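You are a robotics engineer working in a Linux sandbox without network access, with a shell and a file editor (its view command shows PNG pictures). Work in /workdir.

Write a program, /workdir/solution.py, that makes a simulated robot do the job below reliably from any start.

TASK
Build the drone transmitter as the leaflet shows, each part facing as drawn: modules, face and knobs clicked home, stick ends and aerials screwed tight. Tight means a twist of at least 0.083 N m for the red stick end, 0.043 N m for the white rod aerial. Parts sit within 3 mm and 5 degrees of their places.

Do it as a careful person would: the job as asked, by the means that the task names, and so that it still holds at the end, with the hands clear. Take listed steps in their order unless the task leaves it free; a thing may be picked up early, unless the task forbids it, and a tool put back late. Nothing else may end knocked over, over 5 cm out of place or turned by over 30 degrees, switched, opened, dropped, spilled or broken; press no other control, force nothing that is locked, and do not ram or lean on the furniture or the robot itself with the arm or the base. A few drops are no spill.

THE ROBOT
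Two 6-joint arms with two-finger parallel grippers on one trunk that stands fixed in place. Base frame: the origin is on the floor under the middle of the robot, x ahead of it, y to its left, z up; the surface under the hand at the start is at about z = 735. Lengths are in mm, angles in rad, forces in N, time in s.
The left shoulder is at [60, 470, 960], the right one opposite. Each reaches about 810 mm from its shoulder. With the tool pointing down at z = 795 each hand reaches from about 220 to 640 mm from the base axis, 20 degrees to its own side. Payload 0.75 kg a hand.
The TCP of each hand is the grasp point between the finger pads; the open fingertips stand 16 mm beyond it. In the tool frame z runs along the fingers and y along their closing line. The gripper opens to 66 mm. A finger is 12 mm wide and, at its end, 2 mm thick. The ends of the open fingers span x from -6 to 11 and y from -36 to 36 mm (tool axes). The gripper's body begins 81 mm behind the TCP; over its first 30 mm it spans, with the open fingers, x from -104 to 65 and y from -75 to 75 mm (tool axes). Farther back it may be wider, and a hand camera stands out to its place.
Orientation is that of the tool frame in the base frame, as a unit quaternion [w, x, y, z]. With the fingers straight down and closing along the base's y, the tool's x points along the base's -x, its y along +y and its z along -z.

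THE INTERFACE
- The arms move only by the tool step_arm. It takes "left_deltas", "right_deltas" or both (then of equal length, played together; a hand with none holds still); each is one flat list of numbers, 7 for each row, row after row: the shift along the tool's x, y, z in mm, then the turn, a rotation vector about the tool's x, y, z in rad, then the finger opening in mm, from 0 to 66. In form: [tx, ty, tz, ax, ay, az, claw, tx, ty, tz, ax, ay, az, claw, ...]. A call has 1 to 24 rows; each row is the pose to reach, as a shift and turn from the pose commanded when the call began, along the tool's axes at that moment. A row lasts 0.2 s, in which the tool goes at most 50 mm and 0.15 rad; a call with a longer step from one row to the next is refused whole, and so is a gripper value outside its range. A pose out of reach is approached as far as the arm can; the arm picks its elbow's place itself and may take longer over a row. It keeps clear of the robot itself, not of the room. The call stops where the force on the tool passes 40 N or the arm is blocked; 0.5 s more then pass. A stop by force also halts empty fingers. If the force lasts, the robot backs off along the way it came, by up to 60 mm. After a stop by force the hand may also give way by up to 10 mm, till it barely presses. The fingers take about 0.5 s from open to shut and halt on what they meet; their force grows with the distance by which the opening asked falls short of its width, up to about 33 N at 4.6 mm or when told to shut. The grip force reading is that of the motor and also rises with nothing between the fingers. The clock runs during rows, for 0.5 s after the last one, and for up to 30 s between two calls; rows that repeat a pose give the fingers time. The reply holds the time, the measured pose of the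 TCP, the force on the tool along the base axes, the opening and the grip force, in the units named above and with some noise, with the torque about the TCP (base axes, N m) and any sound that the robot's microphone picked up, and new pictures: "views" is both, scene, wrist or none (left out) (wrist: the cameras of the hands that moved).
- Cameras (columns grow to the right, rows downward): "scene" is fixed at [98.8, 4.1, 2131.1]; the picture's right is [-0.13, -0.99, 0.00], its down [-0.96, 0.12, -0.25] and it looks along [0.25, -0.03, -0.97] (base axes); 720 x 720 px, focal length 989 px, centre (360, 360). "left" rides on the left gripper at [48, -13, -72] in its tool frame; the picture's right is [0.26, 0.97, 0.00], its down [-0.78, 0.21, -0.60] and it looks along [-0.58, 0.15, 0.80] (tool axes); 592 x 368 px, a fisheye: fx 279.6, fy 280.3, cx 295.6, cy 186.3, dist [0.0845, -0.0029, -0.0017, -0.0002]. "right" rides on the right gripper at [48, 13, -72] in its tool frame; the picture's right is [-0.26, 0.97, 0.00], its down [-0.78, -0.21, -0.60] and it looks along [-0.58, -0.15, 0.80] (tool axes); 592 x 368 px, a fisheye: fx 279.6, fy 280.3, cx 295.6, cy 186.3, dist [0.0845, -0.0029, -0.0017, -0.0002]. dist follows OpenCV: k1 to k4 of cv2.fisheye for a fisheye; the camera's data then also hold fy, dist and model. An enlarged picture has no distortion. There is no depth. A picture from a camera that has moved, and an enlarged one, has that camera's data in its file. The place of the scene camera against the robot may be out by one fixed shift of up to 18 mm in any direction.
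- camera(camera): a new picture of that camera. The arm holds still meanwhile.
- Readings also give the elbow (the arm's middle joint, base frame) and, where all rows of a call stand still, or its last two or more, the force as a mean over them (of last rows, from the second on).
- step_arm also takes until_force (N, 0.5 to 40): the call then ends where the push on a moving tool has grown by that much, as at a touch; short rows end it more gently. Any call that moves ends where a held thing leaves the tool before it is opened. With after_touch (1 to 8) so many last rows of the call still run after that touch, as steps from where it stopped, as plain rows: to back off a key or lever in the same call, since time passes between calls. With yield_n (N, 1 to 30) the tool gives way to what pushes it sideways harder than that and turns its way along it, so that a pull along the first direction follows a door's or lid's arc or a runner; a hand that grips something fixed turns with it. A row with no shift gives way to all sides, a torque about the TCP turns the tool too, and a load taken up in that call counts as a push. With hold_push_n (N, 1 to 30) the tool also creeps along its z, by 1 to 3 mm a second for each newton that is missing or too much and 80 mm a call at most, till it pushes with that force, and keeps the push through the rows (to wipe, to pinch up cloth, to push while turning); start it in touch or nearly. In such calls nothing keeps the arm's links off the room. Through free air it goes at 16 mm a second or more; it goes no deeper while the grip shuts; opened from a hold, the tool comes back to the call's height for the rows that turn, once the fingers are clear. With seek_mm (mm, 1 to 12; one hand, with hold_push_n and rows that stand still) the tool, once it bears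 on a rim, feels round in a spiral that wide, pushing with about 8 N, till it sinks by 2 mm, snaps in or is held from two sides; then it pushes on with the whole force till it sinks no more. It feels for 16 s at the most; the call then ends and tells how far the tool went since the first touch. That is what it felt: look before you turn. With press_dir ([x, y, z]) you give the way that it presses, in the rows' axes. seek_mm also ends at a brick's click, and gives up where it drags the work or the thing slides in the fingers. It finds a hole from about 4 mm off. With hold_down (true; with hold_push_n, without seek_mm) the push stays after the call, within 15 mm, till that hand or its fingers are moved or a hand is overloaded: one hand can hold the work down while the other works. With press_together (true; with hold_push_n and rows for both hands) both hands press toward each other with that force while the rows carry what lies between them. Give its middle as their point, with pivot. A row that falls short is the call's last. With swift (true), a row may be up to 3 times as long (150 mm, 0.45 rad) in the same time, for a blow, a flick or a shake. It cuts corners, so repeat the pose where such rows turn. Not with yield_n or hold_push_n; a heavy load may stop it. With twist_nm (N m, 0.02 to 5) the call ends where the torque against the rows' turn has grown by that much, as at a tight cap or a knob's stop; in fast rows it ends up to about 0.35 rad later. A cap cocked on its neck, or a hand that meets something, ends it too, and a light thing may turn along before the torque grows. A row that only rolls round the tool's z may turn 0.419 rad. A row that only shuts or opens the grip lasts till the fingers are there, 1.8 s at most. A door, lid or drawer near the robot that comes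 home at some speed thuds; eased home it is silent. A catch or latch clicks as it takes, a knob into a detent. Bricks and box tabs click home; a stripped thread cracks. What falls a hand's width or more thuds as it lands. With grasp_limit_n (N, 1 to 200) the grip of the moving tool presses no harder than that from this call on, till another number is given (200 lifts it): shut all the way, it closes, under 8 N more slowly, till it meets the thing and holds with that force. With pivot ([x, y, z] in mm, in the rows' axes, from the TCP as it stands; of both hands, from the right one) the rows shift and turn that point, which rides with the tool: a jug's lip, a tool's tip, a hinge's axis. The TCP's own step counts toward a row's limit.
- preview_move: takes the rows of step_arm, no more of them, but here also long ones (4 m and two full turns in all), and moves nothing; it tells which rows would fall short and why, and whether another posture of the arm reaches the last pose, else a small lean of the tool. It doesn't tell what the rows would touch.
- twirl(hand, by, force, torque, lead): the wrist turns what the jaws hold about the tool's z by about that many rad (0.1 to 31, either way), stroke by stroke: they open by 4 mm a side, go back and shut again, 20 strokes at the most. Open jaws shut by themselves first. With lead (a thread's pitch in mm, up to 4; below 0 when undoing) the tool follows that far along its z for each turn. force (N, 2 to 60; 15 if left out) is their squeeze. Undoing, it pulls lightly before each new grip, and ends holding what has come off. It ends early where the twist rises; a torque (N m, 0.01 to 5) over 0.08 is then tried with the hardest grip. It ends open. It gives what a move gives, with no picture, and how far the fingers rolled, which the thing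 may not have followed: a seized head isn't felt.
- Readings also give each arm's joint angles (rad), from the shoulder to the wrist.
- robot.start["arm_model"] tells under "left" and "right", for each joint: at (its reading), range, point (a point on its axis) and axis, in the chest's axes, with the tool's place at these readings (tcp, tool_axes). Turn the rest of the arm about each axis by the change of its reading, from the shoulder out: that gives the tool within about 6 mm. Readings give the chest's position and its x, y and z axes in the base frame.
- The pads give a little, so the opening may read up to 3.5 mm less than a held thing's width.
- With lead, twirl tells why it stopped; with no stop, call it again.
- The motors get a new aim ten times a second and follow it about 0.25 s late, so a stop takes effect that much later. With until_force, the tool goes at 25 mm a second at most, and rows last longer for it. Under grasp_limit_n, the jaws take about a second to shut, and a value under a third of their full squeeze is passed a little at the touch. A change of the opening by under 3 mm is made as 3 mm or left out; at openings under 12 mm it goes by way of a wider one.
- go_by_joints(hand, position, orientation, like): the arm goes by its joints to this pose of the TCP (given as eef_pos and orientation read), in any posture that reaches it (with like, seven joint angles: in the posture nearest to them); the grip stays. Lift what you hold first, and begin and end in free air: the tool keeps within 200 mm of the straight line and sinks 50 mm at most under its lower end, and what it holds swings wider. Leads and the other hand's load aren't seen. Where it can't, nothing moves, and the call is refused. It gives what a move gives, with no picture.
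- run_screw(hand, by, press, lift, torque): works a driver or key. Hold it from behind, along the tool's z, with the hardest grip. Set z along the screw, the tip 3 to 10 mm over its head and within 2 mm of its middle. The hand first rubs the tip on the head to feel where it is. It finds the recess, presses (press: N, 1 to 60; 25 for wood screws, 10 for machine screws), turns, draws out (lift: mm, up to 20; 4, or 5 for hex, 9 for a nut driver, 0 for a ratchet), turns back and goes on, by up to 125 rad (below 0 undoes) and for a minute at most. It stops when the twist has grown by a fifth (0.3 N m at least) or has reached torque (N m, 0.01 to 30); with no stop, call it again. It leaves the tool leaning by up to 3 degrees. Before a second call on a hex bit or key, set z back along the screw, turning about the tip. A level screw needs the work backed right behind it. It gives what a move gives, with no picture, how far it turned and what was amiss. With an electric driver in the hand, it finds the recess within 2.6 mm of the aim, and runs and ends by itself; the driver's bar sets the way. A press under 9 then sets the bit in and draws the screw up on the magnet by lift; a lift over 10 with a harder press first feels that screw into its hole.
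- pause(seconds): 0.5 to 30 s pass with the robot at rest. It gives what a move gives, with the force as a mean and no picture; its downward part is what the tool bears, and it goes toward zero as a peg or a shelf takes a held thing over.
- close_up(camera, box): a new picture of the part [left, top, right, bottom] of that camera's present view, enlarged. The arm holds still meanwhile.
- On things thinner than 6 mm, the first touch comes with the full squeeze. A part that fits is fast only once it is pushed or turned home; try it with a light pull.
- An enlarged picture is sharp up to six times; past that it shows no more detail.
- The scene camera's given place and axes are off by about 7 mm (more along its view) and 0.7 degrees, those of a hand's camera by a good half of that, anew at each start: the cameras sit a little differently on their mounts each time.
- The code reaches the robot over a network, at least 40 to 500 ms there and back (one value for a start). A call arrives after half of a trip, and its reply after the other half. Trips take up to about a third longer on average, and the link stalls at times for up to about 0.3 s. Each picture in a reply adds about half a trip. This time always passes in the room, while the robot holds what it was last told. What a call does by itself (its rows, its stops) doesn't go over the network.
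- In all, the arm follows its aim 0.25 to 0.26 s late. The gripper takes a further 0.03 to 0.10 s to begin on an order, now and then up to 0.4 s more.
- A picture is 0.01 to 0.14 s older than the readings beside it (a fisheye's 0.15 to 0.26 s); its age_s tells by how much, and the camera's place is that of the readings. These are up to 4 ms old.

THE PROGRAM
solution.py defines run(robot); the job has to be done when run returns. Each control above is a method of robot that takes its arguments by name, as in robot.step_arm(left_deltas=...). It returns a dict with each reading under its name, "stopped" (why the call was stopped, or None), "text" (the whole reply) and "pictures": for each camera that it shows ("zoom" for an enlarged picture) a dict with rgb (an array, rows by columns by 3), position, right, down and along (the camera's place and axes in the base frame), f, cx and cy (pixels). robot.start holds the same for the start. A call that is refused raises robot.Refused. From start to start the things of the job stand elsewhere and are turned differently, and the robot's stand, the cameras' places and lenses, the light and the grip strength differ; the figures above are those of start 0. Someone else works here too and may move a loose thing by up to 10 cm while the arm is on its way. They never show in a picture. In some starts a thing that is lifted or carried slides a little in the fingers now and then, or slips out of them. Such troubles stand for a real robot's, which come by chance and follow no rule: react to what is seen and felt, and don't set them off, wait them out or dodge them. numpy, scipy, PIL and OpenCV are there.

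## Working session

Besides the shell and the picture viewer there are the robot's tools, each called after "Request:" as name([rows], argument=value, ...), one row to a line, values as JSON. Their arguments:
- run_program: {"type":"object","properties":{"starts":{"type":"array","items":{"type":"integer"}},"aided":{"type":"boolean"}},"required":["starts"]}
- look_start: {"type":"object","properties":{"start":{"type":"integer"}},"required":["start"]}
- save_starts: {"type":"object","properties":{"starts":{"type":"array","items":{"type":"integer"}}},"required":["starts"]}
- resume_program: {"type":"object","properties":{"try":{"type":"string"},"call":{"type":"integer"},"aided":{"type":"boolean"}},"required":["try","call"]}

Start 0 reads:
time_s: 0.0
left_eef_pos: [349.7, 56.8, 1029.2]
left_orientation: [-0.004, 0.001, 1.0, 0.006]
left_contact_force: [0.6, -1.0, 0.5]
left_torque: [0.03, 0.0, -0.01]
left_finger_gap: 66.1
left_grasp_force: 0.2
left_joint angles: [0.958, 0.567, 0.0, 0.845, 0.0, 1.745, 0.956]
left_elbow: [181.0, 297.0, 1181.0]
right_eef_pos: [358.9, -296.4, 991.5]
right_orientation: [-0.004, -0.001, 1.0, -0.003]
right_contact_force: [-0.1, 0.0, 0.3]
right_torque: [-0.03, -0.02, -0.01]
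right_finger_gap: 66.1
right_grasp_force: 0.0
right_joint angles: [0.527, -0.01, 0.0, 1.815, -0.002, 1.349, 0.524]
right_elbow: [109.0, -442.2, 1261.2]
chest position: [-0.2, -0.0, 960.0]
chest axes: [[1.0, 0.0, 0.0], [0.0, 1.0, 0.0], [0.0, 0.0, 1.0]]
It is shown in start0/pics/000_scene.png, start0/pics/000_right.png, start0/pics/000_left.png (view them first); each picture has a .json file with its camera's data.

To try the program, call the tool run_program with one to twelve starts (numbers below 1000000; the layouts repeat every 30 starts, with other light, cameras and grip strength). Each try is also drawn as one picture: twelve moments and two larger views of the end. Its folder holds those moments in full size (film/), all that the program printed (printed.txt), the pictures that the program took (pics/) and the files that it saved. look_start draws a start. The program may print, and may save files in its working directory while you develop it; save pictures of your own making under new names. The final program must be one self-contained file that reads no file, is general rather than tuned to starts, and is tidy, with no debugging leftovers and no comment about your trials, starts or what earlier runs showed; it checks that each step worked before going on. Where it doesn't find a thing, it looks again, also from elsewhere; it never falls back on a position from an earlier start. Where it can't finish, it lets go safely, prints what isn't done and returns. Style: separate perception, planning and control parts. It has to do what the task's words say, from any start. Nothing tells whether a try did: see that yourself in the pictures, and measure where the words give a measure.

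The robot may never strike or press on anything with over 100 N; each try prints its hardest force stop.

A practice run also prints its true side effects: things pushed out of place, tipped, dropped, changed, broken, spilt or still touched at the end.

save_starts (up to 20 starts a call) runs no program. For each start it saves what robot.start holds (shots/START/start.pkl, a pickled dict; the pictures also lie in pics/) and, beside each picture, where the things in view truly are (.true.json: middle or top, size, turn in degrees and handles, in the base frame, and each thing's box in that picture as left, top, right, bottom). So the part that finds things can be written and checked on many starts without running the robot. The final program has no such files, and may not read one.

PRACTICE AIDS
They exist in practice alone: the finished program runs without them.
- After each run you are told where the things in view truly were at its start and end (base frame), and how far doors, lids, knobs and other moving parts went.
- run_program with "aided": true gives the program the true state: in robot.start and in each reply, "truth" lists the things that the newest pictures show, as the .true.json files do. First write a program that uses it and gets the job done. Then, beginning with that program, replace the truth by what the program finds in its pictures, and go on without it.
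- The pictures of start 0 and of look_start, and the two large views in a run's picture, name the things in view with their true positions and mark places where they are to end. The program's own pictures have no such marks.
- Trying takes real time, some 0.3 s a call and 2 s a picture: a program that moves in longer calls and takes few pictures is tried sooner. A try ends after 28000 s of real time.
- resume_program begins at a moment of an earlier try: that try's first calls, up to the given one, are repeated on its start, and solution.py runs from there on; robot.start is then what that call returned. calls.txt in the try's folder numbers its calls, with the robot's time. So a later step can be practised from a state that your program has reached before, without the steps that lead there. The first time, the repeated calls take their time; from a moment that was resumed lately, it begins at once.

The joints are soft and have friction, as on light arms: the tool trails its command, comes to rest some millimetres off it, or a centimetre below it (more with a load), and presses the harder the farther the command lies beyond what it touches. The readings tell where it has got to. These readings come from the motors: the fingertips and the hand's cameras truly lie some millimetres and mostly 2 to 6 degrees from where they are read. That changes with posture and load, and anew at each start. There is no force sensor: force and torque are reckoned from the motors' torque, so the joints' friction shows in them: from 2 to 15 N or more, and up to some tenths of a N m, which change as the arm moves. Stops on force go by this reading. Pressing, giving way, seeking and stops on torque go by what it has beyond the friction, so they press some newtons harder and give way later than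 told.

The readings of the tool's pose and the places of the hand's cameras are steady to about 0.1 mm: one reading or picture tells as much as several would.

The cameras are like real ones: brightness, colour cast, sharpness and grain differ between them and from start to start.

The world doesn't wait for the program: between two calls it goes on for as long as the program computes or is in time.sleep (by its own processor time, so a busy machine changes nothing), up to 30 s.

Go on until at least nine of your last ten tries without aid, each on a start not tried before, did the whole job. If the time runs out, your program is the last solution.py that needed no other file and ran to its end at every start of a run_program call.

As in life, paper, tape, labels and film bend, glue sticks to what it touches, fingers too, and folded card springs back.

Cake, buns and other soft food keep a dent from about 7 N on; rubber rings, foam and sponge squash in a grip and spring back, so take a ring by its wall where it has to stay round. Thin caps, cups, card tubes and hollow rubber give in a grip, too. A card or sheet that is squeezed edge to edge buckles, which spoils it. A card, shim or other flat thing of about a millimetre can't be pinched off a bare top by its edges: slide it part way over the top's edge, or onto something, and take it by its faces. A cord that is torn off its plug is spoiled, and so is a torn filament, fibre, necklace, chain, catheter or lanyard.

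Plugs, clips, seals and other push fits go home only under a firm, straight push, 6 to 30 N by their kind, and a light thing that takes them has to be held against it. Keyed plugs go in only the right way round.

```bash
cd /workdir; ls -laR . | head -50; for f in start0/pics/*.json; do echo $f; cat $f; echo; done; nproc; free -g; python3 -V
```

```text
.:
total 16
drwxr-xr-x  4 agent agent 4096 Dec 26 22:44 .
drwxr-xr-x 22 root  root  4096 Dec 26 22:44 ..
drwxr-xr-x  2 agent agent 4096 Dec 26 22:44 pics
drwxr-xr-x  3 agent agent 4096 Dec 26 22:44 start0

./pics:
total 8
drwxr-xr-x 2 agent agent 4096 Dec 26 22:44 .
drwxr-xr-x 4 agent agent 4096 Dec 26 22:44 ..

./start0:
total 12
drwxr-xr-x 3 agent agent 4096 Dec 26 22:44 .
drwxr-xr-x 4 agent agent 4096 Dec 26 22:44 ..
drwxr-xr-x 2 agent agent 4096 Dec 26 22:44 pics

./start0/pics:
total 1304
drwxr-xr-x 2 agent agent   4096 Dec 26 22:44 .
drwxr-xr-x 3 agent agent   4096 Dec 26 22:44 ..
-rw-r--r-- 1 agent agent    273 Jan  1  1970 000_left.json
-rw-r--r-- 1 agent agent 294006 Jan  1  1970 000_left.png
-rw-r--r-- 1 agent agent    276 Jan  1  1970 000_right.json
-rw-r--r-- 1 agent agent 299842 Jan  1  1970 000_right.png
-rw-r--r-- 1 agent agent    191 Jan  1  1970 000_scene.json
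-rw-r--r-- 1 agent agent 716780 Jan  1  1970 000_scene.png
start0/pics/000_left.json
{"position": [301.9, 43.1, 1101.4], "right": [-0.2562, 0.9665, 0.0139], "down": [0.7799, 0.1982, 0.5937], "along": [0.5711, 0.1629, -0.8046], "f": 279.6, "cx": 295.6, "cy": 186.3, "fy": 280.3, "dist": [0.0845, -0.0029, -0.0017, -0.0002], "model": "fisheye", "age_s": 0.171}
start0/pics/000_right.json
{"position": [311.7, -283.0, 1064.4], "right": [0.2521, 0.9677, -0.0079], "down": [0.7817, -0.1989, 0.5911], "along": [0.5704, -0.1551, -0.8065], "f": 279.6, "cx": 295.6, "cy": 186.3, "fy": 280.3, "dist": [0.0845, -0.0029, -0.0017, -0.0002], "model": "fisheye", "age_s": 0.17}
start0/pics/000_scene.json
{"position": [98.8, 4.1, 2131.1], "right": [-0.1262, -0.992, 0.0], "down": [-0.9595, 0.1221, -0.254], "along": [0.252, -0.0321, -0.9672], "f": 989.1, "cx": 360.0, "cy": 360.0, "age_s": 0.067}
2
               total        used        free      shared  buff/cache   available
Mem:               3           0           3           0           0           3
Swap:              0           0           0
Python 3.13.15
```

View /workdir/start0/pics/000_scene.png

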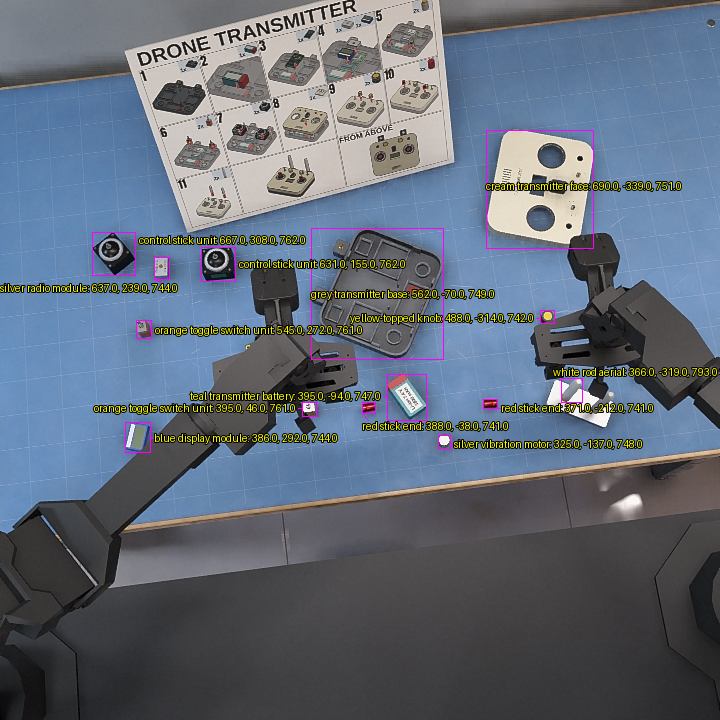

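View /workdir/start0/pics/000_right.png

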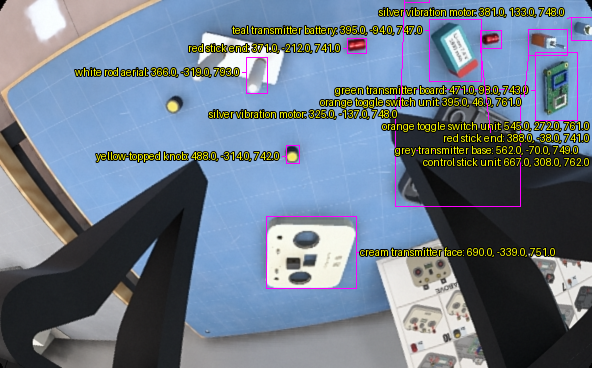

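View /workdir/start0/pics/000_left.png

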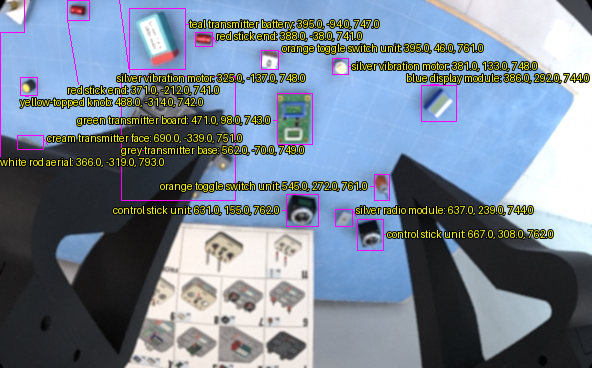

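```bash
cd /workdir; cat > solution.py <<'EOF'
import numpy as np, pickle
from PIL import Image
def run(robot):
    s = robot.start
    for k,v in s.items():
        if k!='pictures': print(k, v)
    print({k:{a:(b if a!='rgb' else b.shape) for a,b in v.items()} for k,v in s['pictures'].items()})
    print([m for m in dir(robot)])
    boxes=[[120,0,460,240],[130,40,250,160],[200,20,320,140],[280,0,400,120],[340,0,460,120],[160,100,280,220],[250,70,370,190],[340,90,460,210],[170,130,290,250],[305,225,445,365],[480,125,605,250]]
    for b in boxes:
        r=robot.close_up(camera='scene',box=b)
        print(r['text'])
        print({k:{a:(b if a!='rgb' else b.shape) for a,b in v.items()} for k,v in r['pictures'].items()})
EOF
```

```text
(no output)
```

Request:
run_program(starts=[0], aided=true)

```text
start 0: the program ran to its end; ended at 2 s after 11 calls; force stops 0; side effects: none; picture: runs/001_start0/film.png
truly, at the start (base frame, mm): grey transmitter base middle [562.0, -70.0, 749.0], turned -30.0 degrees; green transmitter board middle [471.0, 98.0, 743.0], turned -75.0 degrees; teal transmitter battery middle [395.0, -94.0, 747.0], turned 27.0 degrees; control stick unit middle [667.0, 308.0, 762.0], turned 34.0 degrees; orange toggle switch unit middle [545.0, 272.0, 761.0], turned -176.0 degrees; silver vibration motor middle [381.0, 133.0, 748.0], turned -171.0 degrees; control stick unit middle [631.0, 155.0, 762.0], turned -92.0 degrees; orange toggle switch unit middle [395.0, 46.0, 761.0], turned -90.0 degrees; silver vibration motor middle [325.0, -137.0, 748.0], turned -176.0 degrees; blue display module middle [386.0, 292.0, 744.0], turned 163.0 degrees; silver radio module middle [637.0, 239.0, 744.0], turned -5.0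 degrees; cream transmitter face middle [690.0, -339.0, 751.0], turned 161.0 degrees; red stick end middle [371.0, -212.0, 741.0], turned 86.0 degrees; yellow-topped knob middle [488.0, -314.0, 742.0], turned -69.0 degrees; white rod aerial middle [366.0, -319.0, 793.0], turned -120.0 degrees; red stick end middle [388.0, -38.0, 741.0], turned -87.0 degrees
truly, at the end (base frame, mm): grey transmitter base middle [562.0, -70.0, 749.0], turned -30.0 degrees; green transmitter board middle [471.0, 98.0, 743.0], turned -75.0 degrees; teal transmitter battery middle [395.0, -94.0, 747.0], turned 27.0 degrees; control stick unit middle [667.0, 308.0, 762.0], turned 34.0 degrees; orange toggle switch unit middle [545.0, 272.0, 761.0], turned -176.0 degrees; silver vibration motor middle [381.0, 133.0, 748.0], turned -171.0 degrees; control stick unit middle [631.0, 155.0, 762.0], turned -92.0 degrees; orange toggle switch unit middle [395.0, 46.0, 761.0], turned -90.0 degrees; silver vibration motor middle [325.0, -137.0, 748.0], turned -176.0 degrees; blue display module middle [386.0, 292.0, 744.0], turned 163.0 degrees; silver radio module middle [637.0, 239.0, 744.0], turned -5.0 degrees; cream transmitter face middle [690.0, -339.0, 751.0], turned 161.0 degrees; red stick end middle [371.0, -212.0, 741.0], turned 86.0 degrees; yellow-topped knob middle [488.0, -314.0, 742.0], turned -69.0 degrees; white rod aerial middle [366.0, -319.0, 793.0], turned -120.0 degrees; red stick end middle [388.0, -38.0, 741.0], turned -87.0 degrees
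it has an f, cx and cy of its own
{'zoom': {'position': array([  98.8,    4.1, 2131.1]), 'right': array([-0.1262, -0.992 ,  0.    ]), 'down': array([-0.9595,  0.1221, -0.254 ]), 'along': array([ 0.252 , -0.0321, -0.9672]), 'f': 5934.6, 'cx': 480.0, 'cy': 2160.0, 'age_s': 0.08, 'rgb': (720, 720, 3)}}
6.00 times; it has an f, cx and cy of its own
{'zoom': {'position': array([  98.8,    4.1, 2131.1]), 'right': array([-0.1262, -0.992 ,  0.    ]), 'down': array([-0.9595,  0.1221, -0.254 ]), 'along': array([ 0.252 , -0.0321, -0.9672]), 'f': 5934.6, 'cx': 120.0, 'cy': 2160.0, 'age_s': 0.051, 'rgb': (720, 720, 3)}}
6.00 times; it has an f, cx and cy of its own
{'zoom': {'position': array([  98.8,    4.1, 2131.1]), 'right': array([-0.1262, -0.992 ,  0.    ]), 'down': array([-0.9595,  0.1221, -0.254 ]), 'along': array([ 0.252 , -0.0321, -0.9672]), 'f': 5934.6, 'cx': 1200.0, 'cy': 1560.0, 'age_s': 0.098, 'rgb': (720, 720, 3)}}
6.00 times; it has an f, cx and cy of its own
{'zoom': {'position': array([  98.8,    4.1, 2131.1]), 'right': array([-0.1262, -0.992 ,  0.    ]), 'down': array([-0.9595,  0.1221, -0.254 ]), 'along': array([ 0.252 , -0.0321, -0.9672]), 'f': 5934.6, 'cx': 660.0, 'cy': 1740.0, 'age_s': 0.079, 'rgb': (720, 720, 3)}}
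6.00 times; it has an f, cx and cy of its own
{'zoom': {'position': array([  98.8,    4.1, 2131.1]), 'right': array([-0.1262, -0.992 ,  0.    ]), 'down': array([-0.9595,  0.1221, -0.254 ]), 'along': array([ 0.252 , -0.0321, -0.9672]), 'f': 5934.6, 'cx': 120.0, 'cy': 1620.0, 'age_s': 0.05, 'rgb': (720, 720, 3)}}
6.00 times; it has an f, cx and cy of its own
{'zoom': {'position': array([  98.8,    4.1, 2131.1]), 'right': array([-0.1262, -0.992 ,  0.    ]), 'down': array([-0.9595,  0.1221, -0.254 ]), 'along': array([ 0.252 , -0.0321, -0.9672]), 'f': 5934.6, 'cx': 1140.0, 'cy': 1380.0, 'age_s': 0.098, 'rgb': (720, 720, 3)}}
5.14 times; it has an f, cx and cy of its own
{'zoom': {'position': array([  98.8,    4.1, 2131.1]), 'right': array([-0.1262, -0.992 ,  0.    ]), 'down': array([-0.9595,  0.1221, -0.254 ]), 'along': array([ 0.252 , -0.0321, -0.9672]), 'f': 5086.8, 'cx': 282.9, 'cy': 694.3, 'age_s': 0.068, 'rgb': (720, 720, 3)}}
5.76 times; it has an f, cx and cy of its own
{'zoom': {'position': array([  98.8,    4.1, 2131.1]), 'right': array([-0.1262, -0.992 ,  0.    ]), 'down': array([-0.9595,  0.1221, -0.254 ]), 'along': array([ 0.252 , -0.0321, -0.9672]), 'f': 5697.2, 'cx': -691.2, 'cy': 1353.6, 'age_s': 0.049, 'rgb': (720, 720, 3)}}
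```

Request:
save_starts(starts=[0,1,2,3,4,5,6,7,8,9,10,11,12,13,14,15,16,17,18,19])

```text
shots/0: start.pkl, pics/000_scene.true.json, pics/000_right.true.json, pics/000_left.true.json
shots/1: start.pkl, pics/000_scene.true.json, pics/000_right.true.json, pics/000_left.true.json
shots/2: start.pkl, pics/000_scene.true.json, pics/000_right.true.json, pics/000_left.true.json
shots/3: start.pkl, pics/000_scene.true.json, pics/000_right.true.json, pics/000_left.true.json
shots/4: start.pkl, pics/000_scene.true.json, pics/000_right.true.json, pics/000_left.true.json
shots/5: start.pkl, pics/000_scene.true.json, pics/000_right.true.json, pics/000_left.true.json
shots/6: start.pkl, pics/000_scene.true.json, pics/000_right.true.json, pics/000_left.true.json
shots/7: start.pkl, pics/000_scene.true.json, pics/000_right.true.json, pics/000_left.true.json
shots/8: start.pkl, pics/000_scene.true.json, pics/000_right.true.json, pics/000_left.true.json
shots/9: start.pkl, pics/000_scene.true.json, pics/000_right.true.json, pics/000_left.true.json
shots/10: start.pkl, pics/000_scene.true.json, pics/000_right.true.json, pics/000_left.true.json
shots/11: start.pkl, pics/000_scene.true.json, pics/000_right.true.json, pics/000_left.true.json
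shots/12: start.pkl, pics/000_scene.true.json, pics/000_right.true.json, pics/000_left.true.json
shots/13: start.pkl, pics/000_scene.true.json, pics/000_right.true.json, pics/000_left.true.json
shots/14: start.pkl, pics/000_scene.true.json, pics/000_right.true.json, pics/000_left.true.json
shots/15: start.pkl, pics/000_scene.true.json, pics/000_right.true.json, pics/000_left.true.json
shots/16: start.pkl, pics/000_scene.true.json, pics/000_right.true.json, pics/000_left.true.json
shots/17: start.pkl, pics/000_scene.true.json, pics/000_right.true.json, pics/000_left.true.json
shots/18: start.pkl, pics/000_scene.true.json, pics/000_right.true.json, pics/000_left.true.json
shots/19: start.pkl, pics/000_scene.true.json, pics/000_right.true.json, pics/000_left.true.json
```

```bash
cd /workdir; ls -R runs | head -60; head -c 9000 runs/001_start0/printed.txt; cat runs/001_start0/calls.txt
```

```text
runs:
001_start0

runs/001_start0:
calls.txt
film
film.png
pics
printed.txt
solution.py

runs/001_start0/film:
00_0s.png
01_0s.png
02_0s.png
03_0s.png
04_0s.png
05_0s.png
06_2s.png
07_2s.png
08_2s.png
09_2s.png
10_2s.png
11_2s.png

runs/001_start0/pics:
000_left.json
000_left.png
000_right.json
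000_right.png
000_scene.json
000_scene.png
001_zoom.json
001_zoom.png
002_zoom.json
002_zoom.png
003_zoom.json
003_zoom.png
004_zoom.json
004_zoom.png
005_zoom.json
005_zoom.png
006_zoom.json
006_zoom.png
007_zoom.json
007_zoom.png
008_zoom.json
008_zoom.png
009_zoom.json
009_zoom.png
010_zoom.json
010_zoom.png
011_zoom.json
011_zoom.png
stopped None
text time_s: 0.0
left_eef_pos: [349.7, 56.8, 1029.2]
left_orientation: [-0.004, 0.001, 1.0, 0.006]
left_contact_force: [0.6, -1.0, 0.5]
left_torque: [0.03, 0.0, -0.01]
left_finger_gap: 66.1
left_grasp_force: 0.2
left_joint angles: [0.958, 0.567, 0.0, 0.845, 0.0, 1.745, 0.956]
left_elbow: [181.0, 297.0, 1181.0]
right_eef_pos: [358.9, -296.4, 991.5]
right_orientation: [-0.004, -0.001, 1.0, -0.003]
right_contact_force: [-0.1, 0.0, 0.3]
right_torque: [-0.03, -0.02, -0.01]
right_finger_gap: 66.1
right_grasp_force: 0.0
right_joint angles: [0.527, -0.01, 0.0, 1.815, -0.002, 1.349, 0.524]
right_elbow: [109.0, -442.2, 1261.2]
chest position: [-0.2, -0.0, 960.0]
chest axes: [[1.0, 0.0, 0.0], [0.0, 1.0, 0.0], [0.0, 0.0, 1.0]]
time_s 0.0
left_eef_pos [349.7, 56.8, 1029.2]
left_orientation [-0.004, 0.001, 1.0, 0.006]
left_contact_force [0.6, -1.0, 0.5]
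left_torque [0.03, 0.0, -0.01]
left_finger_gap 66.1
left_grasp_force 0.2
left_joint angles [0.958, 0.567, 0.0, 0.845, 0.0, 1.745, 0.956]
left_elbow [181.0, 297.0, 1181.0]
right_eef_pos [358.9, -296.4, 991.5]
right_orientation [-0.004, -0.001, 1.0, -0.003]
right_contact_force [-0.1, 0.0, 0.3]
right_torque [-0.03, -0.02, -0.01]
right_finger_gap 66.1
right_grasp_force 0.0
right_joint angles [0.527, -0.01, 0.0, 1.815, -0.002, 1.349, 0.524]
right_elbow [109.0, -442.2, 1261.2]
chest position [-0.2, -0.0, 960.0]
chest axes [[1.0, 0.0, 0.0], [0.0, 1.0, 0.0], [0.0, 0.0, 1.0]]
truth [{'name': 'grey transmitter base', 'centre': [562.0, -70.0, 749.0], 'size': [170.0, 161.0, 28.0], 'yaw': -30.0, 'tilt': 0, 'foot_top_z': [735.0, 763.0]}, {'name': 'green transmitter board', 'centre': [471.0, 98.0, 743.0], 'size': [46.0, 76.0, 16.0], 'yaw': -75.0, 'tilt': 0, 'foot_top_z': [735.0, 751.0]}, {'name': 'teal transmitter battery', 'centre': [395.0, -94.0, 747.0], 'size': [58.0, 30.0, 24.0], 'yaw': 27.0, 'tilt': 0, 'foot_top_z': [735.0, 759.0]}, {'name': 'control stick unit', 'centre': [667.0, 308.0, 762.0], 'size': [44.0, 40.0, 54.0], 'yaw': 34.0, 'tilt': 0, 'foot_top_z': [735.0, 789.0]}, {'name': 'orange toggle switch unit', 'centre': [545.0, 272.0, 761.0], 'size': [18.0, 14.0, 52.0], 'yaw': -176.0, 'tilt': 0, 'foot_top_z': [735.0, 787.0]}, {'name': 'silver vibration motor', 'centre': [381.0, 133.0, 748.0], 'size': [16.0, 16.0, 26.0], 'yaw': -171.0, 'tilt': 0, 'foot_top_z': [735.0, 761.0]}, {'name': 'control stick unit', 'centre': [631.0, 155.0, 762.0], 'size': [44.0, 40.0, 54.0], 'yaw': -92.0, 'tilt': 0, 'foot_top_z': [735.0, 789.0]}, {'name': 'orange toggle switch unit', 'centre': [395.0, 46.0, 761.0], 'size': [18.0, 14.0, 52.0], 'yaw': -90.0, 'tilt': 0, 'foot_top_z': [735.0, 787.0]}, {'name':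 'silver vibration motor', 'centre': [325.0, -137.0, 748.0], 'size': [16.0, 16.0, 26.0], 'yaw': -176.0, 'tilt': 0, 'foot_top_z': [735.0, 761.0]}, {'name': 'blue display module', 'centre': [386.0, 292.0, 744.0], 'size': [38.0, 26.0, 19.0], 'yaw': 163.0, 'tilt': 0, 'foot_top_z': [735.0, 754.0]}, {'name': 'silver radio module', 'centre': [637.0, 239.0, 744.0], 'size': [30.0, 20.0, 18.0], 'yaw': -5.0, 'tilt': 0, 'foot_top_z': [735.0, 752.0]}, {'name': 'cream transmitter face', 'centre': [690.0, -339.0, 751.0], 'size': [170.0, 140.0, 33.0], 'yaw': 161.0, 'tilt': 0, 'foot_top_z': [735.0, 768.0]}, {'name': 'red stick end', 'centre': [371.0, -212.0, 741.0], 'size': [13.0, 13.0, 18.0], 'yaw': 86.0, 'tilt': 90, 'foot_top_z': [735.0, 748.0]}, {'name': 'yellow-topped knob', 'centre': [488.0, -314.0, 742.0], 'size': [18.0, 18.0, 15.0], 'yaw': -69.0, 'tilt': 0, 'foot_top_z': [735.0, 750.0]}, {'name': 'white rod aerial', 'centre': [366.0, -319.0, 793.0], 'size': [14.0, 14.0, 96.0], 'yaw': -120.0, 'tilt': 0, 'foot_top_z': [745.0, 841.0]}, {'name': 'red stick end', 'centre': [388.0, -38.0, 741.0], 'size': [13.0, 13.0, 18.0], 'yaw': -87.0, 'tilt': 90, 'foot_top_z': [735.0, 748.0]}]
arm_model {'left': {'at': [0.95906, 0.56636, 0.0, 0.84404, 0.00052, 1.7455, 0.95696], 'range': [[-3.05433, 3.05433], [-1.81514, 1.22173], [0.0, 0.0], [0.03491, 3.10669], [-3.05433, 3.05433], [-1.8326, 2.19911], [-3.05433, 3.05433]], 'point': [[60.0, 470.0, -48.1], [60.0, 470.0, 0.0], [60.0, 470.0, 0.0], [181.3, 297.1, 221.2], [294.7, 135.5, 253.1], [351.4, 54.7, 269.1], [350.5, 55.9, 164.4]], 'axis': [[0.0, 0.0, -1.0], [0.8186, 0.5743, 0.0], [0.0, 0.0, 0.0], [0.8186, 0.5743, 0.0], [-0.567, 0.8081, -0.1596], [0.8187, 0.5743, -0.0005], [0.0087, -0.0116, 0.9999]], 'slides': [False, False, False, False, False, False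, False], 'tcp': [349.7, 57.0, 69.4], 'tool_axes': [[-1.0, 0.0012, 0.0079], [0.0013, 0.9999, 0.0116], [-0.0079, 0.0116, -0.9999]]}, 'right': {'at': [0.52691, -0.011, 0.0, 1.81567, -0.00087, 1.34862, 0.52395], 'range': [[-3.05433, 3.05433], [-1.81514, 1.22173], [0.0, 0.0], [0.03491, 3.10669], [-3.05433, 3.05433], [-1.8326, 2.19911], [-3.05433, 3.05433]], 'point': [[60.0, -470.0, -48.0], [60.0, -470.0, 0.0], [60.0, -470.0, 0.0], [108.6, -441.7, 300.6], [276.8, -343.9, 254.3], [360.9, -294.9, 231.1], [359.9, -295.6, 126.4]], 'axis': [[0.0, 0.0, 1.0], [-0.5029, 0.8643, 0.0], [0.0, 0.0, 0.0], [-0.5029, 0.8643, 0.0], [0.8408, 0.4892, -0.2317], [-0.5031, 0.8642, -0.0009], [-0.0097, -0.0067, -0.9999]], 'slides': [False, False, False, False, False, False, False], 'tcp': [359.0, -296.3, 31.4], 'tool_axes': [[-1.0, -0.0024, 0.0089], [-0.0025, 1.0, -0.0067], [-0.0089, -0.0067, -0.9999]]}}
{'scene': {'position': array([  98.8,    4.1, 2131.1]), 'right': array([-0.1262, -0.992 ,  0.    ]), 'down': array([-0.9595,  0.1221, -0.254 ]), 'along': array([ 0.252 , -0.0321, -0.9672]), 'f': 989.1, 'cx': 360.0, 'cy': 360.0, 'age_s': 0.067, 'rgb': (720, 720, 3)}, 'right': {'position': array([ 311.7, -283. , 1064.4]), 'right': array([ 0.2521,  0.9677, -0.0079]), 'down': array([ 0.7817, -0.1989,  0.5911]), 'along': array([ 0.5704, -0.1551, -0.8065]), 'f': 279.6, 'cx': 295.6, 'cy': 186.3, 'fy': 280.3, 'dist': array([ 0.0845, -0.0029, -0.0017, -0.0002]), 'model': 'fisheye', 'age_s': 0.17, 'rgb': (368, 592, 3)}, 'left': {'position': array([ 301.9,   43.1, 1101.4]), 'right': array([-0.2562,  0.9665,  0.0139]), 'down': array([0.7799, 0.1982, 0.5937]), 'along': array([ 0.5711,  0.1629, -0.8046]), 'f': 279.6, 'cx': 295.6, 'cy': 186.3, 'fy': 280.3, 'dist': array([ 0.0845, -0.0029, -0.0017, -0.0002]), 'model':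 'fisheye', 'age_s': 0.171, 'rgb': (368, 592, 3)}}
['Refused', '__class__', '__delattr__', '__dict__', '__dir__', '__doc__', '__eq__', '__firstlineno__', '__format__', '__ge__', '__getattr__', '__getattribute__', '__getstate__', '__gt__', '__hash__', '__init__', '__init_subclass__', '__le__', '__lt__', '__module__', '__ne__', '__new__', '__reduce__', '__reduce_ex__', '__repr__', '__setattr__', '__sizeof__', '__static_attributes__', '__str__', '__subclasshook__', '__weakref__', '_answer', '_n', 'start']
2.12 times; it has an f, cx and cy of its own
{'zoom': {'position': array([  98.8,    4.1, 2131.1]), 'right': array([-0.1262, -0.992 ,  0.    ]), 'down': array([-0.9595,  0.1221, -0.254 ]), 'along': array([ 0.252 , -0.0321, -0.9672]), 'f': 2094.5, 'cx': 508.2, 'cy': 762.4, 'age_s': 0.091, 'rgb': (720, 720, 3)}}
6.00 times; it has an f, cx and cy of its own
{'zoom': {'position': array([  98.8,    4.1, 2131.1]), 'right': array([-0.1262, -0.992 ,  0.    ]), 'down': array([-0.9595,  0.1221, -0.254 ]), 'along': array([ 0.252 , -0.0321, -0.9672]), 'f': 5934.6, 'cx': 1380.0, 'cy': 1920.0, 'age_s': 0.062, 'rgb': (720, 720, 3)}}
6.00 times; it has an f, cx and cy of its own
{'zoom': {'position': array([  98.8,    4.1, 2131.1]), 'right': array([-0.1262, -0.992 ,  0.    ]), 'down': array([-0.9595,  0.1221, -0.254 ]), 'along': array([ 0.252 , -0.0321, -0.9672]), 'f': 5934.6, 'cx': 960.0, 'cy': 2040.0, 'age_s': 0.099, 'rgb': (720, 720, 3)}}
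6.00 times; it has an f, cx and cy of its own
{'zoom': {'position': array([  98.8,    4.1, 2131.1]), 'right': array([-0.1262, -0.992 ,  0.    ]), 'down': array([-0.9595,  0.1221, -0.254 ]), 'along': array([ 0.252 , -0.0321, -0.9672]), 'f': 5934.6, 'cx': 480.0, 'cy': 2160.0, 'age_s': 0.08, 'rgb': (720, 720, 3)}}
6.00 times; it has an f, cx and cy of its own
{'zoom': {'position': array([  98.8,    4.1, 2131.1]), 'right': array([-0.1262, -0.992 ,  0.    ]), 'down': array([-0.9595,  0.1221, -0.254 ]), 'along': array([ 0.252 , -0.0321, -0.9672]), 'f': 5934.6, 'cx': 120.0, 'cy': 2160.0, 'age_s': 0.051, 'rgb': (720, 720, 3)}}
6.00 times; it has an f, cx and cy of its own
{'zoom': {'position': array([  98.8,    4.1, 2131.1]), 'right': array([-0.1262, -0.992 ,  0.    ]), 'down': array([-0.9595,  0.1221, -0.254 ]), 'along': array([ 0.252 , -0.0321, -0.9672]), 'f': 5934.6, 'cx': 1200.0, 'cy': 1560.0, 'age_s': 0.098, 'rgb': (720, 720, 3)}}
6.00 times; it has an f, cx and cy of its own
{'zoom': {'position': array([  98.8,    4.1, 2131.1]), 'right': array([-0.1262, -0.992 ,  0.    ]), 'down': array([-0.9595,  0.1221, -0.254 ]), 'along': array([ 0.252 , -0.0321, -0.9672]), 'f': 5934.6, 'cx': 660.0, 'cy': 1740.0, 'age_s': 0.079, 'rgb': (720, 720, 3)}}
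6.00 times; it ha1 0.1 s close_up
2 0.3 s close_up
3 0.4 s close_up
4 0.6 s close_up
5 0.8 s close_up
6 1.0 s close_up
7 1.1 s close_up
8 1.3 s close_up
9 1.5 s close_up
10 1.7 s close_up
11 1.8 s close_up
```

View /workdir/runs/001_start0/film.png

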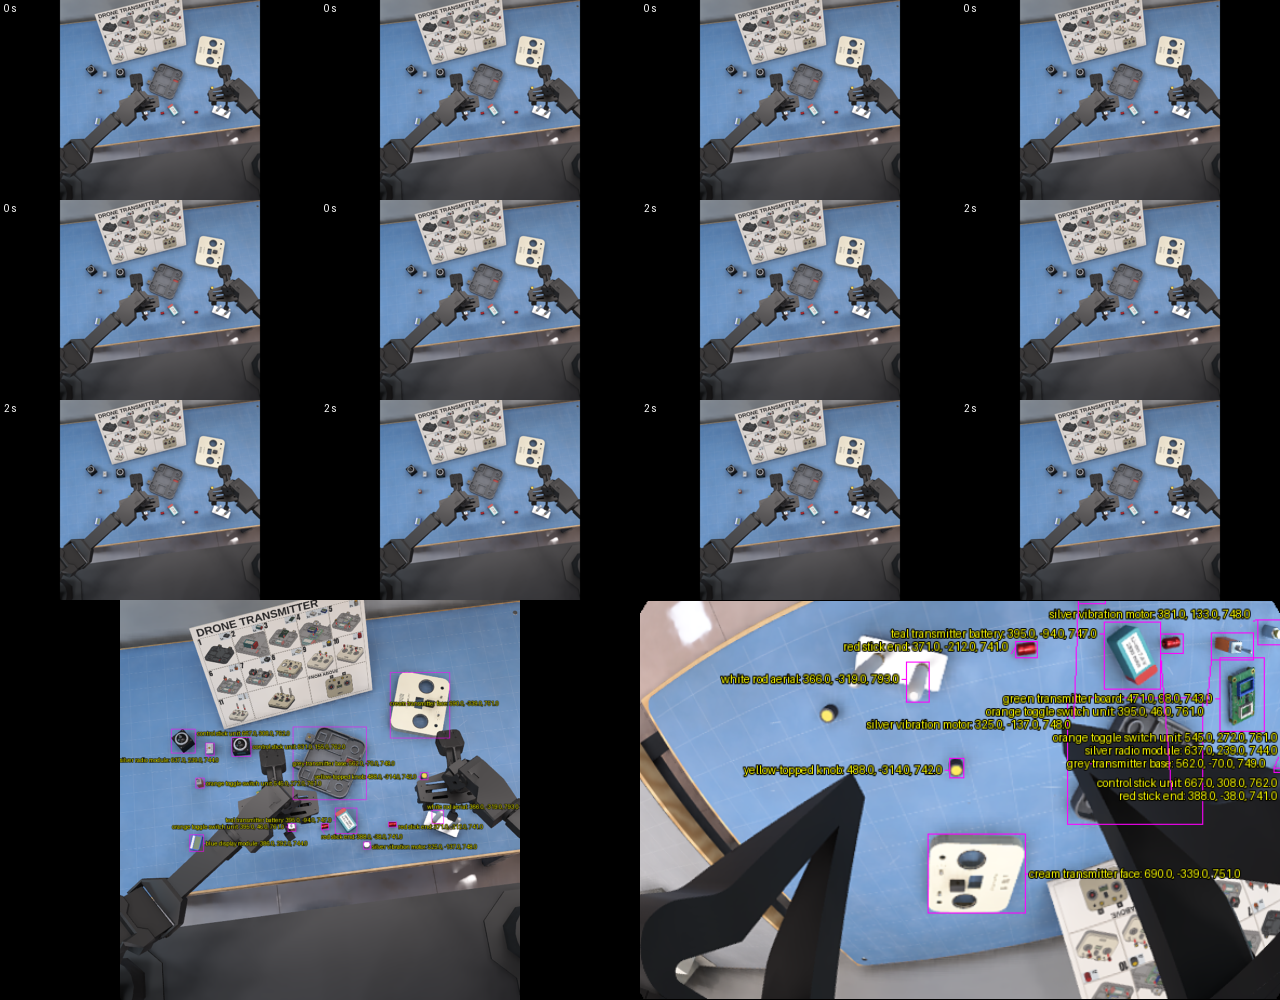

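View /workdir/runs/001_start0/pics/001_zoom.png

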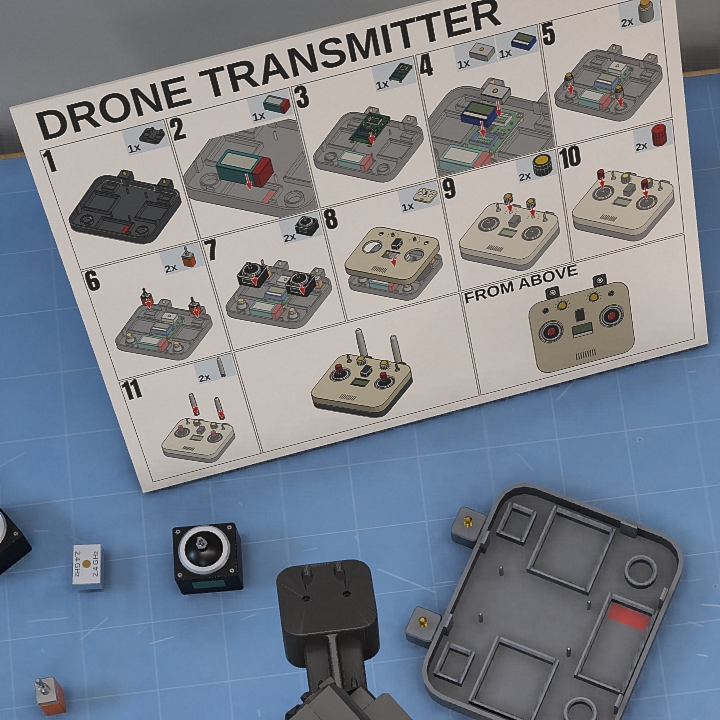

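View /workdir/runs/001_start0/pics/002_zoom.png

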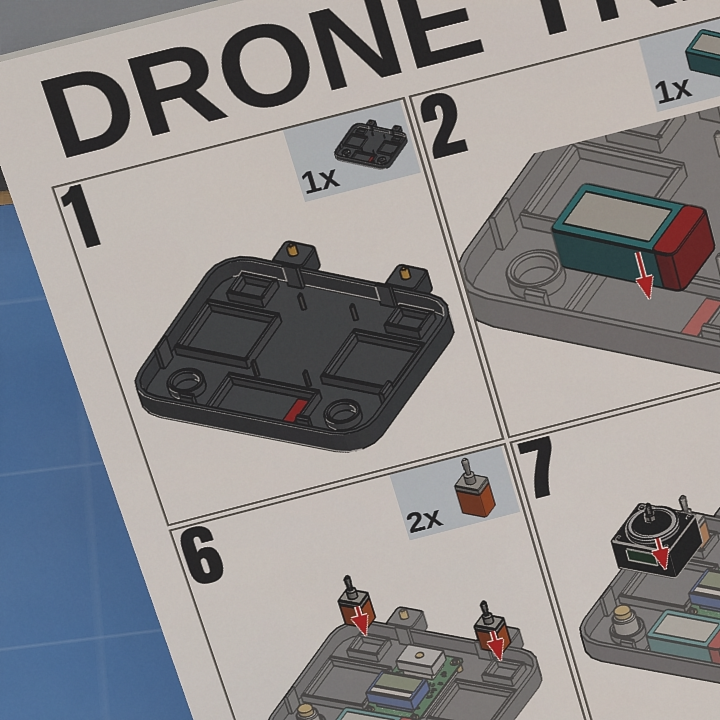

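View /workdir/runs/001_start0/pics/004_zoom.png

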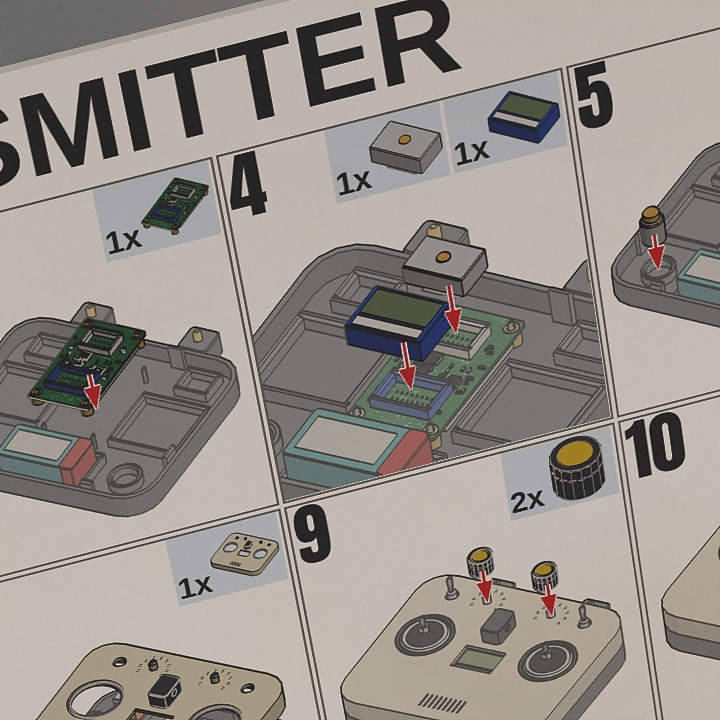

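View /workdir/runs/001_start0/pics/010_zoom.png

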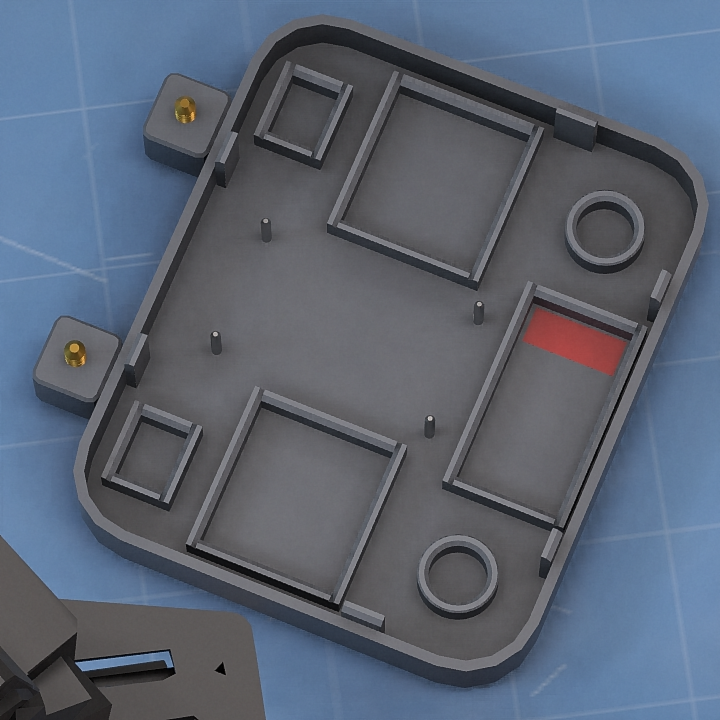

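View /workdir/runs/001_start0/pics/011_zoom.png

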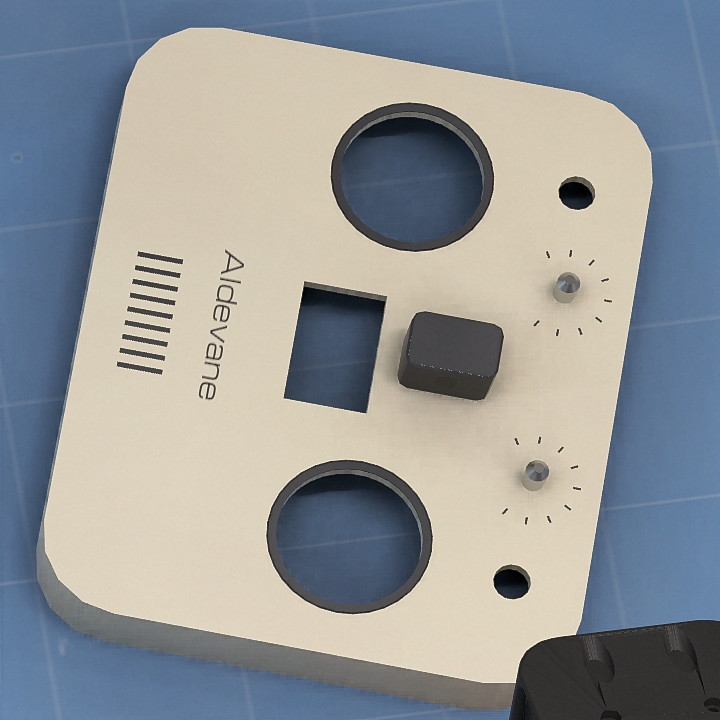

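View /workdir/runs/001_start0/pics/005_zoom.png

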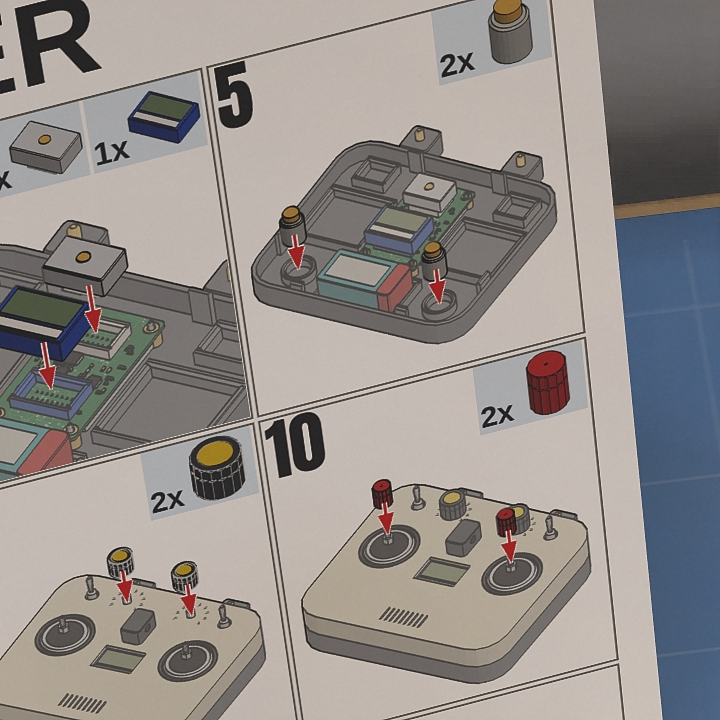

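View /workdir/runs/001_start0/pics/006_zoom.png

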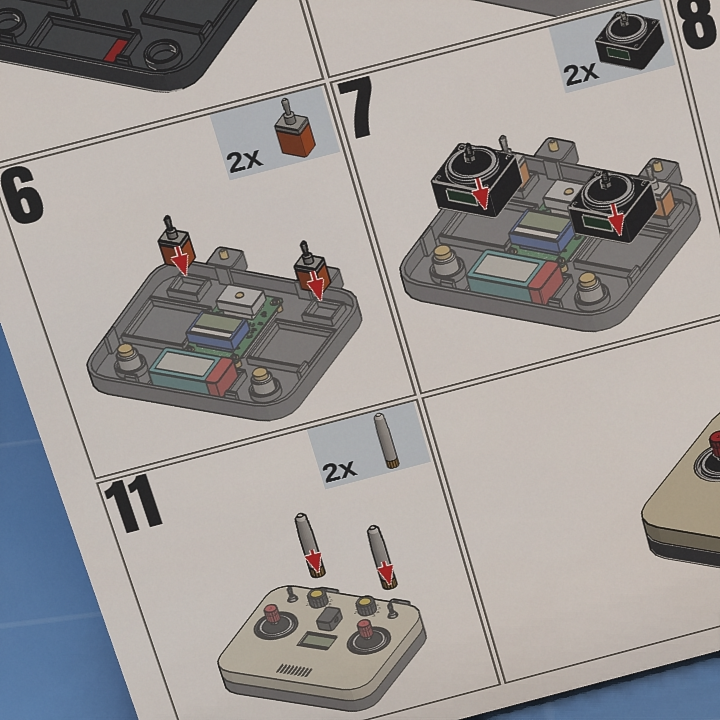

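View /workdir/runs/001_start0/pics/008_zoom.png

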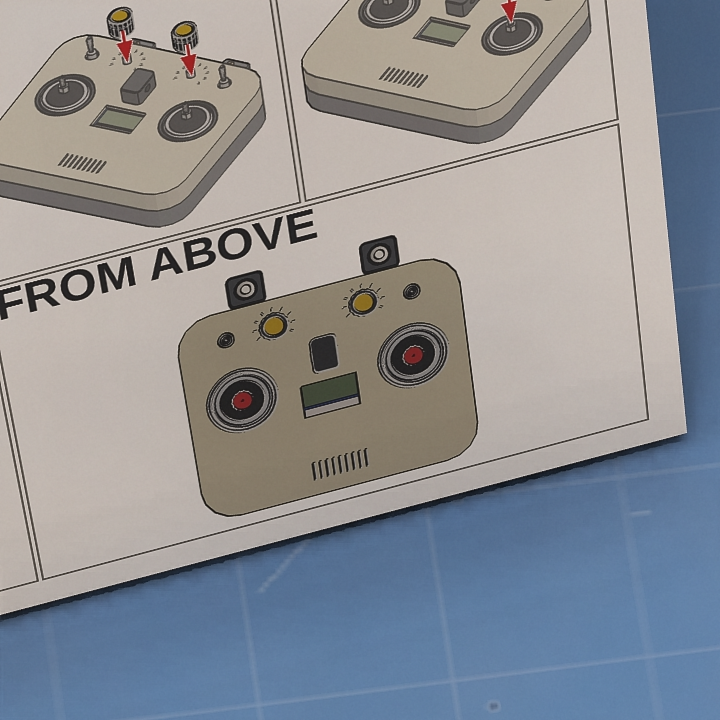

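View /workdir/runs/001_start0/pics/009_zoom.png

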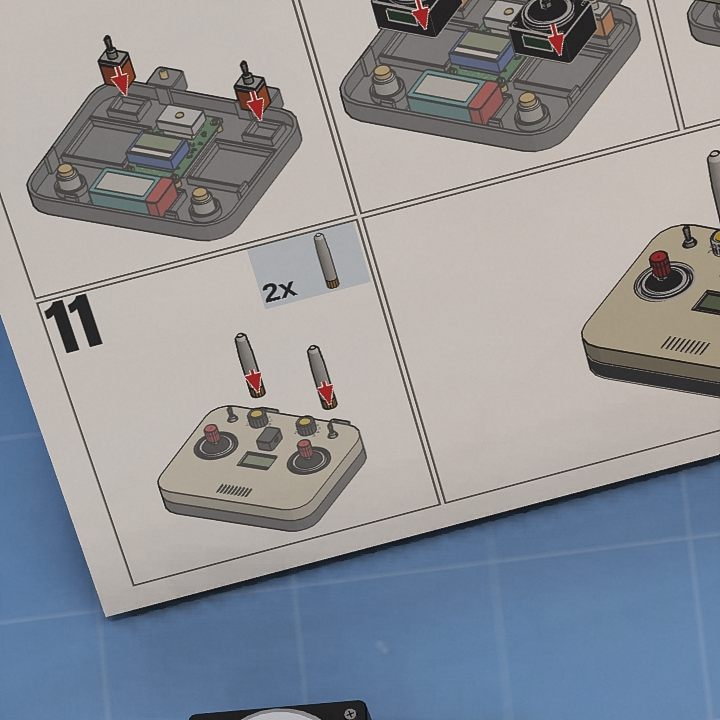

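```bash
cd /workdir; cat shots/1/pics/000_scene.true.json | head -c 2500; echo; python3 -c "
from PIL import Image
W=Image.new('RGB',(4*480,3*400))
for i in range(12):
    im=Image.open(f'shots/{i+1}/pics/000_scene.png').crop((0,0,720,600)).resize((480,400),Image.LANCZOS)
    W.paste(im,((i%4)*480,(i//4)*400))
W.save('/tmp/m.png')
"; pip list 2>/dev/null
```

```text
{"time_s": 0.0, "things": [{"name": "grey transmitter base", "centre": [513.0, -116.0, 749.0], "size": [170.0, 161.0, 28.0], "yaw": 38.0, "tilt": 0, "foot_top_z": [735.0, 763.0], "box": [306, 328, 473, 467]}, {"name": "green transmitter board", "centre": [543.0, 370.0, 743.0], "size": [46.0, 76.0, 16.0], "yaw": -74.0, "tilt": 0, "foot_top_z": [735.0, 751.0], "box": [213, 160, 270, 196]}, {"name": "teal transmitter battery", "centre": [365.0, 193.0, 747.0], "size": [58.0, 30.0, 24.0], "yaw": -105.0, "tilt": 0, "foot_top_z": [735.0, 759.0], "box": [155, 256, 185, 300]}, {"name": "control stick unit", "centre": [510.0, 98.0, 762.0], "size": [44.0, 40.0, 54.0], "yaw": -161.0, "tilt": 0, "foot_top_z": [735.0, 789.0], "box": [279, 258, 325, 305]}, {"name": "orange toggle switch unit", "centre": [323.0, 54.0, 761.0], "size": [18.0, 14.0, 52.0], "yaw": -162.0, "tilt": 0, "foot_top_z": [735.0, 787.0], "box": [166, 329, 188, 368]}, {"name": "silver vibration motor", "centre": [423.0, 354.0, 748.0], "size": [16.0, 16.0, 26.0], "yaw": -155.0, "tilt": 0, "foot_top_z": [735.0, 761.0]}, {"name": "control stick unit", "centre": [614.0, 57.0, 762.0], "size": [44.0, 40.0, 54.0], "yaw": -167.0, "tilt": 0, "foot_top_z": [735.0, 789.0], "box": [365, 251, 410, 298]}, {"name": "orange toggle switch unit", "centre": [328.0, -86.0, 761.0], "size": [18.0, 14.0, 52.0], "yaw": 97.0, "tilt": 0, "foot_top_z": [735.0, 787.0], "box": [217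, 406, 238, 446]}, {"name": "silver vibration motor", "centre": [450.0, 46.0, 748.0], "size": [16.0, 16.0, 26.0], "yaw": 32.0, "tilt": 0, "foot_top_z": [735.0, 761.0], "box": [271, 312, 285, 335]}, {"name": "blue display module", "centre": [642.0, 240.0, 744.0], "size": [38.0, 26.0, 19.0], "yaw": 129.0, "tilt": 0, "foot_top_z": [735.0, 754.0], "box": [326, 188, 357, 210]}, {"name": "silver radio module", "centre": [345.0, 4.0, 744.0], "size": [30.0, 20.0, 18.0], "yaw": -174.0, "tilt": 0, "foot_top_z": [735.0, 752.0], "box": [195, 361, 227, 388]}, {"name": "cream transmitter face", "centre": [532.0, -380.0, 751.0], "size": [170.0, 140.0, 33.0], "yaw": 103.0, "tilt": 0, "foot_top_z": [735.0, 768.0], "box": [436, 470, 650, 663]}, {"name": "red stick end", "centre": [371.0, 40.0, 741.0], "size": [13.0, 13.0, 18.0], "yaw": -25.0, "tilt": 90, "foot_top_z": [735.0, 748.0], "box": [212, 346, 228, 357]}, {"name": "yellow-topped knob", "centre": [394.0, -301.0, 742.0], "size": [18.0, 18.0, 15.0], "yaw": -176.0, "tilt": 0, "foot_top_z": [735.0, 750.0], "box": [368,
```

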